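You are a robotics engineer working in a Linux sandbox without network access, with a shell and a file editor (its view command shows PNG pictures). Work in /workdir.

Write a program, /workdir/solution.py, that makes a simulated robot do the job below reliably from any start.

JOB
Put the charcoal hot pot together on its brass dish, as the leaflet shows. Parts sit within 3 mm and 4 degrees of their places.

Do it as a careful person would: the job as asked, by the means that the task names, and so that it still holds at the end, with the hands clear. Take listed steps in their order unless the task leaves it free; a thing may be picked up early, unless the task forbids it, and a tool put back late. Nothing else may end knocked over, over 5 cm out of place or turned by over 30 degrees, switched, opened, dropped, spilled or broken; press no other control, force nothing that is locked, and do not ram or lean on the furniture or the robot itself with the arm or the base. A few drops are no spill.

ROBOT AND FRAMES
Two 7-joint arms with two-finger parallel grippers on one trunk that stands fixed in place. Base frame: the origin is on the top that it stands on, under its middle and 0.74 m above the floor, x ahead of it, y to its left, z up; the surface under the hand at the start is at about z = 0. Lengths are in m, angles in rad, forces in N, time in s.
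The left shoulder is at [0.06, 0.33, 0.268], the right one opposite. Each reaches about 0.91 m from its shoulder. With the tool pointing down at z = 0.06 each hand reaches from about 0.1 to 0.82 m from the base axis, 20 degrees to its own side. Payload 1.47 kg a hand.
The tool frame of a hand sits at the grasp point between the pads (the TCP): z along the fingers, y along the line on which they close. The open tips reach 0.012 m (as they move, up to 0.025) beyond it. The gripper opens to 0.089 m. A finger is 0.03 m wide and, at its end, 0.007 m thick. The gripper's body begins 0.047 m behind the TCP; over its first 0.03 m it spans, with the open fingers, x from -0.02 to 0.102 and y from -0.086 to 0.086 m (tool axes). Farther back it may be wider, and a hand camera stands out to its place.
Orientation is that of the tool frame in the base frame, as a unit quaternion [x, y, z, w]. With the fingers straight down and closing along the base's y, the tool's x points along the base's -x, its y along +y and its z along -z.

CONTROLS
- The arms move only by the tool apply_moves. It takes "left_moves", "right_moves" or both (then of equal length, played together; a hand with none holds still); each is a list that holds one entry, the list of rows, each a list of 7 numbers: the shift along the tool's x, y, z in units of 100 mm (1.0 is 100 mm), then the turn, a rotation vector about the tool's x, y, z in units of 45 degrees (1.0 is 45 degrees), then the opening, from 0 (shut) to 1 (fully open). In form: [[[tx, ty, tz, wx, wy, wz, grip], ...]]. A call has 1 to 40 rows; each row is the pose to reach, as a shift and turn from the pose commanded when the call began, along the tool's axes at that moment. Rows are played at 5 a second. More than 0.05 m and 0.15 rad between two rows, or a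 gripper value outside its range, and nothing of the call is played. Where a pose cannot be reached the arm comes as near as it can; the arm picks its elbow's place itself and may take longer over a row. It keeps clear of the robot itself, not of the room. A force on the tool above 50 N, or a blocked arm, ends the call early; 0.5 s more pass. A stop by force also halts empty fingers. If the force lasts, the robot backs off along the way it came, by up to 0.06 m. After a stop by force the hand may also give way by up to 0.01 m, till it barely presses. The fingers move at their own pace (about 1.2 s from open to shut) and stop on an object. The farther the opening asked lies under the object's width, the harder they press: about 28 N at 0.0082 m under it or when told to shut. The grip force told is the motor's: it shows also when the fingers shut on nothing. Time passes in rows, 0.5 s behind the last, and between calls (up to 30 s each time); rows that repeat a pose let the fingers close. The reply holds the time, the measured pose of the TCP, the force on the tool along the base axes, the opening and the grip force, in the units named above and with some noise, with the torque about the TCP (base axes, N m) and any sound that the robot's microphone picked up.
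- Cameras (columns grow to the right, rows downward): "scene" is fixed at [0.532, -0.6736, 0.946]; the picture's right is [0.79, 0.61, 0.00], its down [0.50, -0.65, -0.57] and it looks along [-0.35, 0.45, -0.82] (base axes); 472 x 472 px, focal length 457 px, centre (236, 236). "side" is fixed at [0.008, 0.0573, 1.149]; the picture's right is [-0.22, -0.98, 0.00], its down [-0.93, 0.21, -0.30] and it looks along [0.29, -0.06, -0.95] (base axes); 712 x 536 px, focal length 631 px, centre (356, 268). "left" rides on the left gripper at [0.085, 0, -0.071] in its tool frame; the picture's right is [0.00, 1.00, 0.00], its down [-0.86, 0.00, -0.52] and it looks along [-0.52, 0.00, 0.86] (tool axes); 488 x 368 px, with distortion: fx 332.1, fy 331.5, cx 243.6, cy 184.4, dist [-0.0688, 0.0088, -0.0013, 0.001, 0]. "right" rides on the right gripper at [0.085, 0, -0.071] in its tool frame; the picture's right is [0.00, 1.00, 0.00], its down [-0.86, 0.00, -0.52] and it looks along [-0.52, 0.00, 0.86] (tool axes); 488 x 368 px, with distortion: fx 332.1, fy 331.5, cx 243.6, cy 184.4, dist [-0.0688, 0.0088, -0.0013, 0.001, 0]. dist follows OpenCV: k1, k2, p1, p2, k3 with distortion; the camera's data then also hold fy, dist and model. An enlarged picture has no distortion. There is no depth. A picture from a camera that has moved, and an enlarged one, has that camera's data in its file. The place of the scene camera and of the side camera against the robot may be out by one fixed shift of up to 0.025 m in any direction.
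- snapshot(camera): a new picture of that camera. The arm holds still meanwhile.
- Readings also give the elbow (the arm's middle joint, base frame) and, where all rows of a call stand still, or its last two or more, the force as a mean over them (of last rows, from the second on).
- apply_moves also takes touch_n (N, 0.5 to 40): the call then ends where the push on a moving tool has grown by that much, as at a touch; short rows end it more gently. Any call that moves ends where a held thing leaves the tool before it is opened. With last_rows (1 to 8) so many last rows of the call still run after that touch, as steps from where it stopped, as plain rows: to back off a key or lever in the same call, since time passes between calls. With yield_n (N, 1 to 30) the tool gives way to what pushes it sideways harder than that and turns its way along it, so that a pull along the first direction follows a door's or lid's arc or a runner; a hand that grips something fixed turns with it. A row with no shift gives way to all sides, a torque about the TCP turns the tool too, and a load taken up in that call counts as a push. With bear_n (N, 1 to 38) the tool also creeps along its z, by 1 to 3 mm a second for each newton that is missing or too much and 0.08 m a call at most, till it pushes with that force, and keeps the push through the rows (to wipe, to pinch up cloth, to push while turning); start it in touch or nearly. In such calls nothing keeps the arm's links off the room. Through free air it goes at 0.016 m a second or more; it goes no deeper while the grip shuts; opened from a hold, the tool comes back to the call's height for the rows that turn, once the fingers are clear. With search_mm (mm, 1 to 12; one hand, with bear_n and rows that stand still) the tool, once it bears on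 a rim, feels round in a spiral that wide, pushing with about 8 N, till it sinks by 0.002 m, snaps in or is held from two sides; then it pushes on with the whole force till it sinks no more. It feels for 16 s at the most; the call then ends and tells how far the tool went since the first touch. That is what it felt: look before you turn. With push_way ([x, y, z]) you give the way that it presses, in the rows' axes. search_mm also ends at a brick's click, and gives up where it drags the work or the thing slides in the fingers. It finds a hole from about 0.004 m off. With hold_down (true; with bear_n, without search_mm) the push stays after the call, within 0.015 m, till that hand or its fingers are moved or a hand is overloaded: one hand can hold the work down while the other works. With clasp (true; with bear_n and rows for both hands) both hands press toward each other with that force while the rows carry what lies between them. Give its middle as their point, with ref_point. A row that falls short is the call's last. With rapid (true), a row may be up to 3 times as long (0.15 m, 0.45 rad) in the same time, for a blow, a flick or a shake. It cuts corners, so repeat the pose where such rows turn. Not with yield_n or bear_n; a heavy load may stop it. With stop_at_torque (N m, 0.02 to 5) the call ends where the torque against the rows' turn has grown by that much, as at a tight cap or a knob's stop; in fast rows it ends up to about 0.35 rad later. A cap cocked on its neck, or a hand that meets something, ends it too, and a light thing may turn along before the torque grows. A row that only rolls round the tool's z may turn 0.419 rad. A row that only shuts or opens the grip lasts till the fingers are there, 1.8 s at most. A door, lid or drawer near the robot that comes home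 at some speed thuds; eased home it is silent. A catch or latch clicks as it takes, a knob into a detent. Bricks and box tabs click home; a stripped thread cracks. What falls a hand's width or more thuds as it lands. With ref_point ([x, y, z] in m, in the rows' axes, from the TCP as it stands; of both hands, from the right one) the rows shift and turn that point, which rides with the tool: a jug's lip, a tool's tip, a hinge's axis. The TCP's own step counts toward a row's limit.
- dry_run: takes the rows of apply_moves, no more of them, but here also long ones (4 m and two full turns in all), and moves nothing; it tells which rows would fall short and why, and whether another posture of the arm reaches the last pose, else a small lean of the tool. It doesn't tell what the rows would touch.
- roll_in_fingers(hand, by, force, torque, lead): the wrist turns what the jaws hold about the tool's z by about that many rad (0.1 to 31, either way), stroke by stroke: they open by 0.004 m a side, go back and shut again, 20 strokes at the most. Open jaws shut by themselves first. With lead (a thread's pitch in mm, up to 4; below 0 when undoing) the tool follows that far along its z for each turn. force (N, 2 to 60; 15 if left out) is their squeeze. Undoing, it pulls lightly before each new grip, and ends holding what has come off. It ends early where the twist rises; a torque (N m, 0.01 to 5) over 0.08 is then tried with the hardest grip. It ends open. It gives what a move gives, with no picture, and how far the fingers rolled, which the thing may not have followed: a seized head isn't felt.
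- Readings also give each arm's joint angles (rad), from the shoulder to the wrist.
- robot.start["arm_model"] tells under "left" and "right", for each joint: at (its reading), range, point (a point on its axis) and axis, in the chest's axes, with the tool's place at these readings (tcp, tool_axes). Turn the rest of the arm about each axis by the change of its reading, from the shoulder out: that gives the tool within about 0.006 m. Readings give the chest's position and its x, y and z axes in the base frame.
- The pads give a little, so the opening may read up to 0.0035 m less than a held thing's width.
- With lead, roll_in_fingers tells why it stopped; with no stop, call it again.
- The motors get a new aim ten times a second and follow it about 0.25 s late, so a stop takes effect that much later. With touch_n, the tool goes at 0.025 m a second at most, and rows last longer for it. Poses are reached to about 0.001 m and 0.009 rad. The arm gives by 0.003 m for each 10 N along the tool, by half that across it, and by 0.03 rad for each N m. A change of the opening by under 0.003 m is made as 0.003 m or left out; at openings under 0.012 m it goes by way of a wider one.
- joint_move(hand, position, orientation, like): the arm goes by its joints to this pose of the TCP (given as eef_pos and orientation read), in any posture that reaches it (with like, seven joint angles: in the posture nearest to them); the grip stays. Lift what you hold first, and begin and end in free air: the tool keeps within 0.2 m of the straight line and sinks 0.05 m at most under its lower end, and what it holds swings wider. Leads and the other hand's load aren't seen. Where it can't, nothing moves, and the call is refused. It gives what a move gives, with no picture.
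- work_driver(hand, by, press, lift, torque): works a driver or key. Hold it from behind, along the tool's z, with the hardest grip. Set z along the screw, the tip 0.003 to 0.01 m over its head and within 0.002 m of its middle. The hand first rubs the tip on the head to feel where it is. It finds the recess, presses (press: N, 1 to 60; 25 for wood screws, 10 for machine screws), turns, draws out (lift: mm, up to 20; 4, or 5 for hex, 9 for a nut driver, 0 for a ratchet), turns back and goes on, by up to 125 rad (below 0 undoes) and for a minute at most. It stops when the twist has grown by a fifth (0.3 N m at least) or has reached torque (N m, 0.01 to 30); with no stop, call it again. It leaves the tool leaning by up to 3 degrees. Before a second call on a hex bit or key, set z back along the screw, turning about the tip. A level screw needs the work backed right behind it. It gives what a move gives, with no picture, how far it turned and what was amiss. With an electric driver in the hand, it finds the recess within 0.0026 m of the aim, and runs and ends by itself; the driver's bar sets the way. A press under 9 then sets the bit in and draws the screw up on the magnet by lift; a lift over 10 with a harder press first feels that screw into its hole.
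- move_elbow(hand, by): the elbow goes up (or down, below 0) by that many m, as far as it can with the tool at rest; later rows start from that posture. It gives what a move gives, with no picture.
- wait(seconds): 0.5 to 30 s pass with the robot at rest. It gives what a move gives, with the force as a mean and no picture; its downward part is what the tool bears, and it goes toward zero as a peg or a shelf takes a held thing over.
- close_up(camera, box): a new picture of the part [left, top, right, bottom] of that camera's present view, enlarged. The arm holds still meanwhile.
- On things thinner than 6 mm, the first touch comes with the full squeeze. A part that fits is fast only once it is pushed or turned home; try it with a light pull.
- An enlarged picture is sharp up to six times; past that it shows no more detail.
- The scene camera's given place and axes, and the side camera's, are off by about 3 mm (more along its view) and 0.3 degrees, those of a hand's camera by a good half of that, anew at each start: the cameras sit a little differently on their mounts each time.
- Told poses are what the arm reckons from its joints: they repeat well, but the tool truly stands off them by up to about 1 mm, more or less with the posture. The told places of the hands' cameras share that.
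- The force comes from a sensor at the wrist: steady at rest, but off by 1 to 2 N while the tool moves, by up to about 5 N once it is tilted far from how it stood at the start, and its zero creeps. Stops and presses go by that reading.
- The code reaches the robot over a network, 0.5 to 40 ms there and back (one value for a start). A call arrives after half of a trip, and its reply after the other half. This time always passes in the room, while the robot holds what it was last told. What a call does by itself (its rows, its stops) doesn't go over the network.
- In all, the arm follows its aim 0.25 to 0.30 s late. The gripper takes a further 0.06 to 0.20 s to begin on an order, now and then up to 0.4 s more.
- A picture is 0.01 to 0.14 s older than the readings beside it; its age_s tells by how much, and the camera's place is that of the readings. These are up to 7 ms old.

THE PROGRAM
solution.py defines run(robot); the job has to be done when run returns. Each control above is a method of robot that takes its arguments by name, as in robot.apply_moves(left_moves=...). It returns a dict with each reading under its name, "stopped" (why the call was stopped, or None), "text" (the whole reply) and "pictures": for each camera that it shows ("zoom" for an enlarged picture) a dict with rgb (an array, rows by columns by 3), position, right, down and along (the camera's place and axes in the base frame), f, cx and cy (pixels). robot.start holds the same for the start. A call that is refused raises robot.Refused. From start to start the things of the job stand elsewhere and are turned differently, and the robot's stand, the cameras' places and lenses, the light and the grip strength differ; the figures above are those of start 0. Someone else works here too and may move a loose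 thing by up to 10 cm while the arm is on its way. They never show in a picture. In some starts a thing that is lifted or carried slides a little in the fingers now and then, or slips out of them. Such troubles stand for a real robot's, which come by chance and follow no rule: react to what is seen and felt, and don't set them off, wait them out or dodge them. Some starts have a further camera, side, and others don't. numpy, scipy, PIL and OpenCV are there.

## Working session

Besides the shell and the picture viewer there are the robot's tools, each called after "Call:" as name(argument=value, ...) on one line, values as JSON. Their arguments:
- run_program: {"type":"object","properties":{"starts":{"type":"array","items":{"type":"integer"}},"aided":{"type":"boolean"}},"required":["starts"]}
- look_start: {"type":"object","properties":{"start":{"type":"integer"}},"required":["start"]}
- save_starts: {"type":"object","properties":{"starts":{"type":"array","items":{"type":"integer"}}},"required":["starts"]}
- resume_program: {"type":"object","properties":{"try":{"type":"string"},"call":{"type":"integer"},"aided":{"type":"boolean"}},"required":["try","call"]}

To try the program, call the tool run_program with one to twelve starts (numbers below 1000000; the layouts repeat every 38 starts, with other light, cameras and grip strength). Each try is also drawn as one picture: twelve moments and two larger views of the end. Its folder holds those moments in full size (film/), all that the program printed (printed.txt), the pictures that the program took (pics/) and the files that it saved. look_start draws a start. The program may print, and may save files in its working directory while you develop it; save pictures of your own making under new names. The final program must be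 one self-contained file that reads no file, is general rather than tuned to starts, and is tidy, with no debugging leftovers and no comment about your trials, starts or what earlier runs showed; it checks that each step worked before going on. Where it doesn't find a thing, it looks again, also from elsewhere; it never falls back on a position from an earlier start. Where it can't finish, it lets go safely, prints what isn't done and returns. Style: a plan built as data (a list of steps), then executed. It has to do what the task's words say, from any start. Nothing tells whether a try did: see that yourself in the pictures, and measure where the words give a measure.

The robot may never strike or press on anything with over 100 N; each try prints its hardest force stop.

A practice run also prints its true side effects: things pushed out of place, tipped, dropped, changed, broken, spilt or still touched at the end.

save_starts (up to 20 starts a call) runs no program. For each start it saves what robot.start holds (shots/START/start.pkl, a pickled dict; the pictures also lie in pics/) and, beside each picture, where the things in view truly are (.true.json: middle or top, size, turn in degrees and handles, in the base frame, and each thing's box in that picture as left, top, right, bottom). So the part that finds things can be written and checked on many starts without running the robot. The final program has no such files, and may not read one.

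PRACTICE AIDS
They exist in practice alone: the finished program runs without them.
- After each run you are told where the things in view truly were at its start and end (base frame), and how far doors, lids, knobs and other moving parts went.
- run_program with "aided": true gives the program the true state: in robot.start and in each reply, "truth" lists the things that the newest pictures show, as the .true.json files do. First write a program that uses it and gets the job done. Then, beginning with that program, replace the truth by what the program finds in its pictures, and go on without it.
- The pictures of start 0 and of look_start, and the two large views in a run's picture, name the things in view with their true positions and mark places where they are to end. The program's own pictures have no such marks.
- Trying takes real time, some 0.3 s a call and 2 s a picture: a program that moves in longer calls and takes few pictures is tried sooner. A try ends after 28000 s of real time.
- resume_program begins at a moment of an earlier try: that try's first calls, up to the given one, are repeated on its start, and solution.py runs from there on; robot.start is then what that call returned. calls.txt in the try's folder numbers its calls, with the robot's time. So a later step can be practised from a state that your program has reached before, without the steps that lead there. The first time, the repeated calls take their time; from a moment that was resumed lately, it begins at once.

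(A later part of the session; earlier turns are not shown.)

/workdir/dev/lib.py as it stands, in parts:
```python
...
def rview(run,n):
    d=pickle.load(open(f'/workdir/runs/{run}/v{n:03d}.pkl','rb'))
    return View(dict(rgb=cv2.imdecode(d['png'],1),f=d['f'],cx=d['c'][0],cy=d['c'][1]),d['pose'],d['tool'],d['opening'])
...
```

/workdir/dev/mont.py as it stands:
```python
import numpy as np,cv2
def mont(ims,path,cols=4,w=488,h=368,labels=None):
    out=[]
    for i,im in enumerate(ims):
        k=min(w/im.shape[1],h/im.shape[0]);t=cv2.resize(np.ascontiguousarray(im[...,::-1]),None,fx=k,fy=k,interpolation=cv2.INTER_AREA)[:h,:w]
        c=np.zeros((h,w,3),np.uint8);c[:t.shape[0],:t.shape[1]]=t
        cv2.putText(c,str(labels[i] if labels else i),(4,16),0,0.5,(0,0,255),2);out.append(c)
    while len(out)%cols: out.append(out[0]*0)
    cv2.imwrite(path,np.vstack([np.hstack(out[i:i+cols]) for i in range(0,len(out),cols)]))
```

Call:
run_program(starts=[165,166,169,171,173,174,175,177], aided=true)

```text
start 165: the program ran to its end; ended at 1330 s after 600 calls; force stops 0; side effects: none; picture: runs/030_start165/film.png
truly, at the start (base frame, m): brass dish middle [0.4, 0.234, 0.01], turned -1.0 degrees; ash pan middle [0.182, 0.385, 0.019], turned 176.0 degrees; brass fire stand middle [0.272, 0.609, 0.041], turned -176.0 degrees; iron grate middle [0.137, 0.072, 0.015], turned 135.0 degrees; charcoal briquette middle [0.304, 0.391, 0.03], turned -155.0 degrees; copper hot pot middle [0.501, 0.6, 0.07], turned 173.0 degrees; broth divider middle [0.192, -0.14, 0.031], turned -143.0 degrees; copper ring lid middle [0.42, -0.236, 0.032], turned 67.0 degrees; chimney pipe middle [0.485, 0.412, 0.036], turned 147.0 degrees; damper cap middle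 [0.393, 0.056, 0.027], turned -26.0 degrees; white board middle [0.363, 0.54, 0.005], turned -90.0 degrees; cream board middle [0.347, -0.081, 0.005], turned -89.0 degrees; hot pot leaflet middle [0.638, 0.23, 0.133], turned -90.0 degrees
truly, at the end (base frame, m): brass dish middle [0.4, 0.234, 0.01], turned -1.0 degrees; ash pan middle [0.401, 0.234, 0.018], turned 109.0 degrees; brass fire stand middle [0.4, 0.233, 0.036], turned 152.0 degrees; iron grate middle [0.401, 0.234, 0.06], turned -178.0 degrees; charcoal briquette middle [0.401, 0.233, 0.071], turned -148.0 degrees; copper hot pot middle [0.4, 0.233, 0.117], turned 152.0 degrees; broth divider middle [0.391, 0.248, 0.094], turned 32.0 degrees; copper ring lid middle [0.4, 0.234, 0.141], turned 152.0 degrees; chimney pipe middle [0.4, 0.233, 0.191], turned 117.0 degrees; damper cap middle [0.4, 0.234, 0.227], turned 128.0 degrees; cream board middle [0.347, -0.081, 0.005], turned -89.0 degrees; white board middle [0.363, 0.54, 0.005], turned -90.0 degrees; bamboo tray middle [0.528, 0.9, 0.011], turned -90.0 degrees
fit the fire stand: the fire stand has moved
fit the fire stand: TEST DROP fire stand at [ 0.001 -0.001  0.053]
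fit the broth divider: the right hand was stopped in row 15 (right hand): the arm was blocked (forearm on something outside); the commanded pose is now the meas
fit the broth divider: the right hand was stopped in row 20 (right hand): the arm was blocked (forearm on something outside); the commanded pose is now the meas
fit the broth divider: the right hand was stopped in row 19 (right hand): the arm was blocked (forearm on something outside); the commanded pose is now the meas
fit the broth divider: the right hand was stopped in row 20 (right hand): the arm was blocked (forearm on something outside); the commanded pose is now the meas
fit the broth divider: TEST DROP broth divider at [-0.001 -0.001  0.198]
The hot pot is put together.
robot 1330s real 2442s cpu 359s pics 160

start 166: the program ran to its end; ended at 1176 s after 535 calls; force stops 0; side effects: none; picture: runs/030_start166/film.png
truly, at the start (base frame, m): brass dish middle [0.395, -0.169, 0.01], turned -86.0 degrees; ash pan middle [0.162, 0.037, 0.013], turned 0.0 degrees; brass fire stand middle [0.242, 0.19, 0.041], turned 4.0 degrees; iron grate middle [0.235, -0.321, 0.025], turned 86.0 degrees; charcoal briquette middle [0.355, -0.034, 0.026], turned 65.0 degrees; copper hot pot middle [0.425, 0.185, 0.07], turned -90.0 degrees; copper ring lid middle [0.469, -0.57, 0.032], turned -75.0 degrees; chimney pipe middle [0.448, 0.025, 0.036], turned -90.0 degrees; damper cap middle [0.341, -0.356, 0.027], turned 106.0 degrees; white board middle [0.363, 0.14, 0.005], turned -90.0 degrees; hot pot leaflet middle [0.646, -0.157, 0.133], turned -92.0 degrees; cream board middle [0.359, -0.479, 0.005], turned -87.0 degrees
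truly, at the end (base frame, m): brass dish middle [0.395, -0.169, 0.01], turned -86.0 degrees; ash pan middle [0.396, -0.169, 0.018], turned 3.0 degrees; brass fire stand middle [0.396, -0.171, 0.036], turned 6.0 degrees; iron grate middle [0.395, -0.17, 0.06], turned 156.0 degrees; charcoal briquette middle [0.396, -0.17, 0.071], turned 6.0 degrees; copper hot pot middle [0.395, -0.17, 0.117], turned -174.0 degrees; copper ring lid middle [0.395, -0.17, 0.141], turned 6.0 degrees; chimney pipe middle [0.395, -0.17, 0.191], turned -123.0 degrees; damper cap middle [0.394, -0.171, 0.227], turned -152.0 degrees; white board middle [0.363, 0.14, 0.005], turned -90.0 degrees; cream board middle [0.359, -0.479, 0.005], turned -87.0 degrees; bamboo tray middle [0.528, 0.5, 0.011], turned -90.0 degrees
fit the ash pan: the left hand was stopped in row 20 (left hand): the held thing left the tool; the commanded pose is now the measured one
fit the copper pot: TEST DROP copper pot at [0.008 0.09  0.113]
fit the damper cap: TEST DROP damper cap at [-0.028 -0.092  0.196]
The hot pot is put together.
robot 1176s real 2308s cpu 382s pics 154

start 169: the program ran to its end; ended at 2024 s after 921 calls; force stops 0; side effects: none; picture: runs/030_start169/film.png
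truly, at the start (base frame, m): brass dish middle [0.343, -0.062, 0.01], turned -79.0 degrees; ash pan middle [0.125, 0.15, 0.019], turned -64.0 degrees; brass fire stand middle [0.22, 0.36, 0.041], turned 81.0 degrees; iron grate middle [0.281, -0.242, 0.025], turned 168.0 degrees; charcoal briquette middle [0.322, 0.107, 0.03], turned 94.0 degrees; copper hot pot middle [0.496, 0.277, 0.07], turned -172.0 degrees; broth divider middle [0.203, -0.455, 0.029], turned -57.0 degrees; copper ring lid middle [0.507, -0.443, 0.032], turned -134.0 degrees; chimney pipe middle [0.397, 0.129, 0.036], turned -101.0 degrees; damper cap middle [0.415, -0.267, 0.027], turned -21.0 degrees; hot pot leaflet middle [0.64, -0.059, 0.133], turned -90.0 degrees; white board middle [0.335, 0.257, 0.005], turned -101.0 degrees; cream board middle [0.363, -0.38, 0.005], turned -90.0 degrees
truly, at the end (base frame, m): brass dish middle [0.343, -0.062, 0.01], turned -79.0 degrees; ash pan middle [0.343, -0.062, 0.018], turned -104.0 degrees; brass fire stand middle [0.343, -0.063, 0.036], turned -60.0 degrees; iron grate middle [0.343, -0.062, 0.06], turned 180.0 degrees; charcoal briquette middle [0.342, -0.062, 0.071], turned -1.0 degrees; copper hot pot middle [0.343, -0.062, 0.117], turned -60.0 degrees; broth divider middle [0.327, -0.053, 0.094], turned 59.0 degrees; copper ring lid middle [0.343, -0.063, 0.141], turned -60.0 degrees; chimney pipe middle [0.49, 0.43, 0.027], turned -109.0 degrees; damper cap middle [0.415, -0.267, 0.027], turned -21.0 degrees; cream board middle [0.363, -0.38, 0.005], turned -90.0 degrees; white board middle [0.335, 0.257, 0.005], turned -101.0 degrees; bamboo tray middle [0.538, 0.579, 0.011], turned -78.0 degrees
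fit the ash pan: the ash pan has moved
fit the fire stand: lost
fit the chimney pipe: TEST DROP chimney pipe at [0.038 0.132 0.152]
fit the chimney pipe: neither hand has a way to take the chimney pipe as it lies
fit the chimney pipe: the left hand was stopped in row 20 (left hand): the held thing left the tool; the commanded pose is now the measured one
fit the chimney pipe: the fingers met something on their way to the chimney pipe
fit the chimney pipe: the chimney pipe is not over its seat
fit the chimney pipe: the left hand was stopped in row 11 (left hand): the held thing left the tool; the commanded pose is now the measured one
fit the chimney pipe: the fingers missed the chimney pipe
fit the chimney pipe: the fingers met something on their way to the chimney pipe
fit the chimney pipe: the fingers missed the chimney pipe
fit the chimney pipe: the fingers met something on their way to the chimney pipe
Not done: fit the chimney pipe; fit the damper cap; take the hands clear
robot 2024s real 3604s cpu 555s pics 234

start 171: the program ran to its end; ended at 1896 s after 870 calls; force stops 0; side effects: none; picture: runs/030_start171/film.png
truly, at the start (base frame, m): brass dish middle [0.358, -0.082, 0.01], turned 28.0 degrees; ash pan middle [0.223, 0.135, 0.023], turned -120.0 degrees; brass fire stand middle [0.211, 0.318, 0.041], turned 51.0 degrees; iron grate middle [0.187, -0.283, 0.025], turned 90.0 degrees; charcoal briquette middle [0.316, 0.104, 0.03], turned -40.0 degrees; copper hot pot middle [0.509, 0.282, 0.07], turned -179.0 degrees; broth divider middle [0.218, -0.45, 0.031], turned -64.0 degrees; copper ring lid middle [0.489, -0.467, 0.031], turned 20.0 degrees; chimney pipe middle [0.448, 0.083, 0.036], turned -91.0 degrees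; damper cap middle [0.348, -0.26, 0.027], turned 101.0 degrees; white board middle [0.363, 0.24, 0.005], turned -90.0 degrees; hot pot leaflet middle [0.644, -0.042, 0.133], turned -88.0 degrees; cream board middle [0.344, -0.379, 0.005], turned -89.0 degrees
truly, at the end (base frame, m): brass dish middle [0.358, -0.082, 0.01], turned 28.0 degrees; ash pan middle [0.358, -0.083, 0.018], turned -124.0 degrees; brass fire stand middle [0.358, -0.083, 0.036], turned -7.0 degrees; iron grate middle [0.357, -0.083, 0.06], turned 83.0 degrees; charcoal briquette middle [0.358, -0.084, 0.071], turned -8.0 degrees; copper hot pot middle [0.358, -0.082, 0.117], turned 173.0 degrees; broth divider middle [0.341, -0.09, 0.094], turned 113.0 degrees; copper ring lid middle [0.358, -0.083, 0.141], turned 173.0 degrees; chimney pipe middle [0.357, -0.082, 0.191], turned 136.0 degrees; damper cap middle [0.357, -0.081, 0.227], turned 124.0 degrees; white board middle [0.363, 0.24, 0.005], turned -90.0 degrees; cream board middle [0.344, -0.379, 0.005], turned -89.0 degrees; bamboo tray middle [0.528, 0.6, 0.011], turned -90.0 degrees
fit the iron grate: TEST DROP iron grate at [-0.031 -0.037  0.089]
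fit the copper pot: the left hand was stopped in row 4 (left hand): the held thing left the tool; the commanded pose is now the measured one
fit the copper pot: the left hand was stopped in row 4 (left hand): the held thing left the tool; the commanded pose is now the measured one
fit the copper pot: TEST DROP copper pot at [0.01  0.021 0.114]
fit the chimney pipe: the left hand was stopped in row 1 (left hand): the held thing left the tool; the commanded pose is now the measured one
fit the chimney pipe: neither hand has a way to take the chimney pipe as it lies
fit the chimney pipe: the left hand was stopped in row 4 (left hand): the held thing left the tool; the commanded pose is now the measured one
fit the chimney pipe: the left hand was stopped in row 11 (left hand): the held thing left the tool; the commanded pose is now the measured one
The hot pot is put together.
robot 1896s real 3581s cpu 602s pics 206

start 173: the program ran to its end; ended at 6606 s after 2682 calls; force stops 0; side effects: none; picture: runs/030_start173/film.png
truly, at the start (base frame, m): brass dish middle [0.378, -0.141, 0.01], turned 32.0 degrees; ash pan middle [0.149, 0.059, 0.013], turned 165.0 degrees; brass fire stand middle [0.19, 0.237, 0.041], turned -105.0 degrees; iron grate middle [0.182, -0.403, 0.022], turned 15.0 degrees; charcoal briquette middle [0.492, 0.045, 0.03], turned -80.0 degrees; copper hot pot middle [0.483, 0.229, 0.07], turned -111.0 degrees; broth divider middle [0.225, -0.591, 0.033], turned 157.0 degrees; copper ring lid middle [0.495, -0.542, 0.032], turned -149.0 degrees; chimney pipe middle [0.421, 0.03, 0.036], turned 3.0 degrees; damper cap middle [0.463, -0.367, 0.027], turned -66.0 degrees; cream board middle [0.36, -0.472, 0.005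], turned -91.0 degrees; hot pot leaflet middle [0.642, -0.15, 0.133], turned -92.0 degrees; white board middle [0.351, 0.166, 0.005], turned -88.0 degrees
truly, at the end (base frame, m): brass dish middle [0.378, -0.141, 0.01], turned 32.0 degrees; ash pan middle [0.378, -0.141, 0.018], turned 165.0 degrees; brass fire stand middle [0.379, -0.14, 0.036], turned 135.0 degrees; charcoal briquette middle [0.379, -0.141, 0.071], turned 16.0 degrees; copper hot pot middle [0.379, -0.141, 0.117], turned 135.0 degrees; broth divider middle [0.397, -0.146, 0.094], turned -105.0 degrees; copper ring lid middle [0.379, -0.141, 0.141], turned -45.0 degrees; chimney pipe middle [0.379, -0.141, 0.191], turned -15.0 degrees; damper cap middle [0.711, -0.31, 0.02], turned -67.0 degrees; cream board middle [0.36, -0.472, 0.005], turned -91.0 degrees; white board middle [0.351, 0.166, 0.005], turned -88.0 degrees; bamboo tray middle [0.528, 0.5, 0.011], turned -90.0 degrees
fit the charcoal briquette: TEST DROP charcoal briquette at [0.06  0.099 0.085]
fit the charcoal briquette: neither hand has a way to take the charcoal briquette as it lies
fit the damper cap: TEST DROP damper cap at [ 0.007 -0.017  0.239]
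fit the damper cap: the damper cap is nowhere to be seen
fit the damper cap: the damper cap is nowhere to be seen
fit the damper cap: the damper cap is nowhere to be seen
fit the damper cap: the damper cap is nowhere to be seen
fit the damper cap: the damper cap is nowhere to be seen
fit the damper cap: the damper cap is nowhere to be seen
fit the damper cap: the damper cap is nowhere to be seen
fit the damper cap: the damper cap is nowhere to be seen
fit the damper cap: the damper cap is nowhere to be seen
Not done: fit the damper cap; take the hands clear
robot 6606s real 11740s cpu 2617s pics 723

start 174: the program ran to its end; ended at 7716 s after 2413 calls; force stops 0; side effects: none; picture: runs/030_start174/film.png
truly, at the start (base frame, m): brass dish middle [0.355, -0.08, 0.01], turned -99.0 degrees; ash pan middle [0.136, 0.124, 0.013], turned 29.0 degrees; brass fire stand middle [0.236, 0.355, 0.041], turned 77.0 degrees; iron grate middle [0.189, -0.282, 0.025], turned -4.0 degrees; charcoal briquette middle [0.319, 0.122, 0.03], turned -95.0 degrees; copper hot pot middle [0.484, 0.328, 0.07], turned -52.0 degrees; broth divider middle [0.213, -0.485, 0.029], turned -70.0 degrees; copper ring lid middle [0.438, -0.444, 0.032], turned 81.0 degrees; chimney pipe middle [0.418, 0.092, 0.036], turned 140.0 degrees; damper cap middle [0.418, -0.274, 0.027], turned -168.0 degrees; white board middle [0.344, 0.241, 0.005], turned -95.0 degrees; hot pot leaflet middle [0.63, -0.11, 0.133], turned -90.0 degrees; cream board middle [0.338, -0.404, 0.005], turned -82.0 degrees
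truly, at the end (base frame, m): brass dish middle [0.355, -0.08, 0.01], turned -99.0 degrees; brass fire stand middle [0.356, -0.08, 0.036], turned 77.0 degrees; iron grate middle [0.355, -0.079, 0.06], turned 17.0 degrees; charcoal briquette middle [0.356, -0.079, 0.071], turned -43.0 degrees; copper hot pot middle [0.356, -0.08, 0.117], turned -103.0 degrees; broth divider middle [0.321, -0.203, 0.03], turned -25.0 degrees; copper ring lid middle [0.438, -0.444, 0.032], turned 81.0 degrees; chimney pipe middle [0.418, 0.092, 0.036], turned 140.0 degrees; damper cap middle [0.418, -0.274, 0.027], turned -168.0 degrees; white board middle [0.344, 0.241, 0.005], turned -95.0 degrees; cream board middle [0.338, -0.404, 0.005], turned -82.0 degrees; bamboo tray middle [0.528, 0.6, 0.011], turned -90.0 degrees
fit the broth divider: TEST DROP broth divider at [-0.057 -0.102  0.198]
fit the broth divider: the broth divider is nowhere to be seen
fit the broth divider: the broth divider is nowhere to be seen
fit the broth divider: the broth divider is nowhere to be seen
fit the broth divider: the broth divider is nowhere to be seen
fit the broth divider: the broth divider is nowhere to be seen
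fit the broth divider: the broth divider is nowhere to be seen
fit the broth divider: the broth divider is nowhere to be seen
fit the broth divider: the broth divider is nowhere to be seen
fit the broth divider: the broth divider is nowhere to be seen
Not done: fit the broth divider; fit the ring lid; fit the chimney pipe; fit the damper cap; take the hands clear
robot 7716s real 14518s cpu 4826s pics 670

start 175: the program ran to its end; ended at 1010 s after 472 calls; force stops 0; side effects: none; picture: runs/030_start175/film.png
truly, at the start (base frame, m): brass dish middle [0.333, -0.186, 0.01], turned -101.0 degrees; ash pan middle [0.158, -0.011, 0.013], turned -25.0 degrees; brass fire stand middle [0.245, 0.244, 0.041], turned -80.0 degrees; iron grate middle [0.143, -0.442, 0.021], turned -72.0 degrees; charcoal briquette middle [0.327, -0.033, 0.026], turned 17.0 degrees; copper hot pot middle [0.462, 0.229, 0.07], turned 114.0 degrees; broth divider middle [0.215, -0.629, 0.029], turned 26.0 degrees; copper ring lid middle [0.479, -0.552, 0.032], turned -94.0 degrees; chimney pipe middle [0.481, 0.006, 0.036], turned -40.0 degrees; damper cap middle [0.32, -0.375, 0.027], turned 60.0 degrees; white board middle [0.363, 0.14, 0.005], turned -90.0 degrees; hot pot leaflet middle [0.65, -0.202, 0.133], turned -91.0 degrees; cream board middle [0.333, -0.474, 0.005], turned -88.0 degrees
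truly, at the end (base frame, m): brass dish middle [0.333, -0.186, 0.01], turned -101.0 degrees; ash pan middle [0.333, -0.186, 0.018], turned 5.0 degrees; brass fire stand middle [0.333, -0.187, 0.036], turned -139.0 degrees; iron grate middle [0.333, -0.187, 0.06], turned 41.0 degrees; charcoal briquette middle [0.334, -0.187, 0.071], turned 101.0 degrees; copper hot pot middle [0.334, -0.186, 0.117], turned 40.0 degrees; broth divider middle [0.34, -0.168, 0.094], turned -20.0 degrees; copper ring lid middle [0.333, -0.185, 0.141], turned -139.0 degrees; chimney pipe middle [0.333, -0.186, 0.191], turned -58.0 degrees; damper cap middle [0.333, -0.185, 0.227], turned 103.0 degrees; white board middle [0.363, 0.14, 0.005], turned -90.0 degrees; cream board middle [0.333, -0.475, 0.005], turned -88.0 degrees; bamboo tray middle [0.528, 0.5, 0.011], turned -90.0 degrees
fit the ash pan: TEST DROP ash pan at [0.001 0.    0.037]
fit the ring lid: TEST DROP ring lid at [ 0.06  -0.128  0.188]
The hot pot is put together.
robot 1010s real 1923s cpu 284s pics 134

start 177: the program ran to its end; ended at 1921 s after 854 calls; force stops 0; side effects: none; picture: runs/030_start177/film.png
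truly, at the start (base frame, m): brass dish middle [0.41, -0.153, 0.01], turned 159.0 degrees; ash pan middle [0.243, 0.017, 0.023], turned 100.0 degrees; brass fire stand middle [0.141, 0.159, 0.036], turned -2.0 degrees; iron grate middle [0.197, -0.383, 0.025], turned -65.0 degrees; charcoal briquette middle [0.326, 0.029, 0.03], turned -92.0 degrees; copper hot pot middle [0.46, 0.263, 0.07], turned 162.0 degrees; broth divider middle [0.204, -0.549, 0.029], turned -59.0 degrees; copper ring lid middle [0.527, -0.53, 0.03], turned -166.0 degrees; chimney pipe middle [0.426, 0.03, 0.036], turned -92.0 degrees; damper cap middle [0.47, -0.334, 0.027], turned -159.0 degrees; cream board middle [0.356, -0.481, 0.005], turned -90.0 degrees; hot pot leaflet middle [0.64, -0.187, 0.133], turned -88.0 degrees; white board middle [0.345, 0.148, 0.005], turned -92.0 degrees
truly, at the end (base frame, m): brass dish middle [0.41, -0.153, 0.01], turned 159.0 degrees; ash pan middle [0.41, -0.153, 0.018], turned 71.0 degrees; brass fire stand middle [0.41, -0.153, 0.036], turned 89.0 degrees; iron grate middle [0.411, -0.153, 0.06], turned -1.0 degrees; charcoal briquette middle [0.41, -0.154, 0.071], turned 89.0 degrees; copper hot pot middle [0.409, -0.153, 0.117], turned 89.0 degrees; broth divider middle [0.338, -0.222, 0.038], turned 62.0 degrees; copper ring lid middle [0.527, -0.53, 0.03], turned -166.0 degrees; chimney pipe middle [0.426, 0.03, 0.036], turned -92.0 degrees; damper cap middle [0.47, -0.334, 0.027], turned -159.0 degrees; cream board middle [0.356, -0.481, 0.005], turned -90.0 degrees; white board middle [0.345, 0.148, 0.005], turned -92.0 degrees; bamboo tray middle [0.528, 0.5, 0.011], turned -90.0 degrees
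fit the charcoal briquette: TEST DROP charcoal briquette at [-0.048  0.102  0.054]
fit the charcoal briquette: neither hand has a way to take the charcoal briquette as it lies
fit the broth divider: TEST DROP broth divider at [-0.045 -0.027  0.199]
fit the broth divider: neither hand has a way to take the broth divider as it lies
fit the broth divider: neither hand has a way to take the broth divider as it lies
fit the broth divider: neither hand has a way to take the broth divider as it lies
fit the broth divider: neither hand has a way to take the broth divider as it lies
fit the broth divider: neither hand has a way to take the broth divider as it lies
fit the broth divider: neither hand has a way to take the broth divider as it lies
fit the broth divider: neither hand has a way to take the broth divider as it lies
fit the broth divider: neither hand has a way to take the broth divider as it lies
fit the broth divider: neither hand has a way to take the broth divider as it lies
Not done: fit the broth divider; fit the ring lid; fit the chimney pipe; fit the damper cap; take the hands clear
robot 1922s real 3389s cpu 537s pics 192
```

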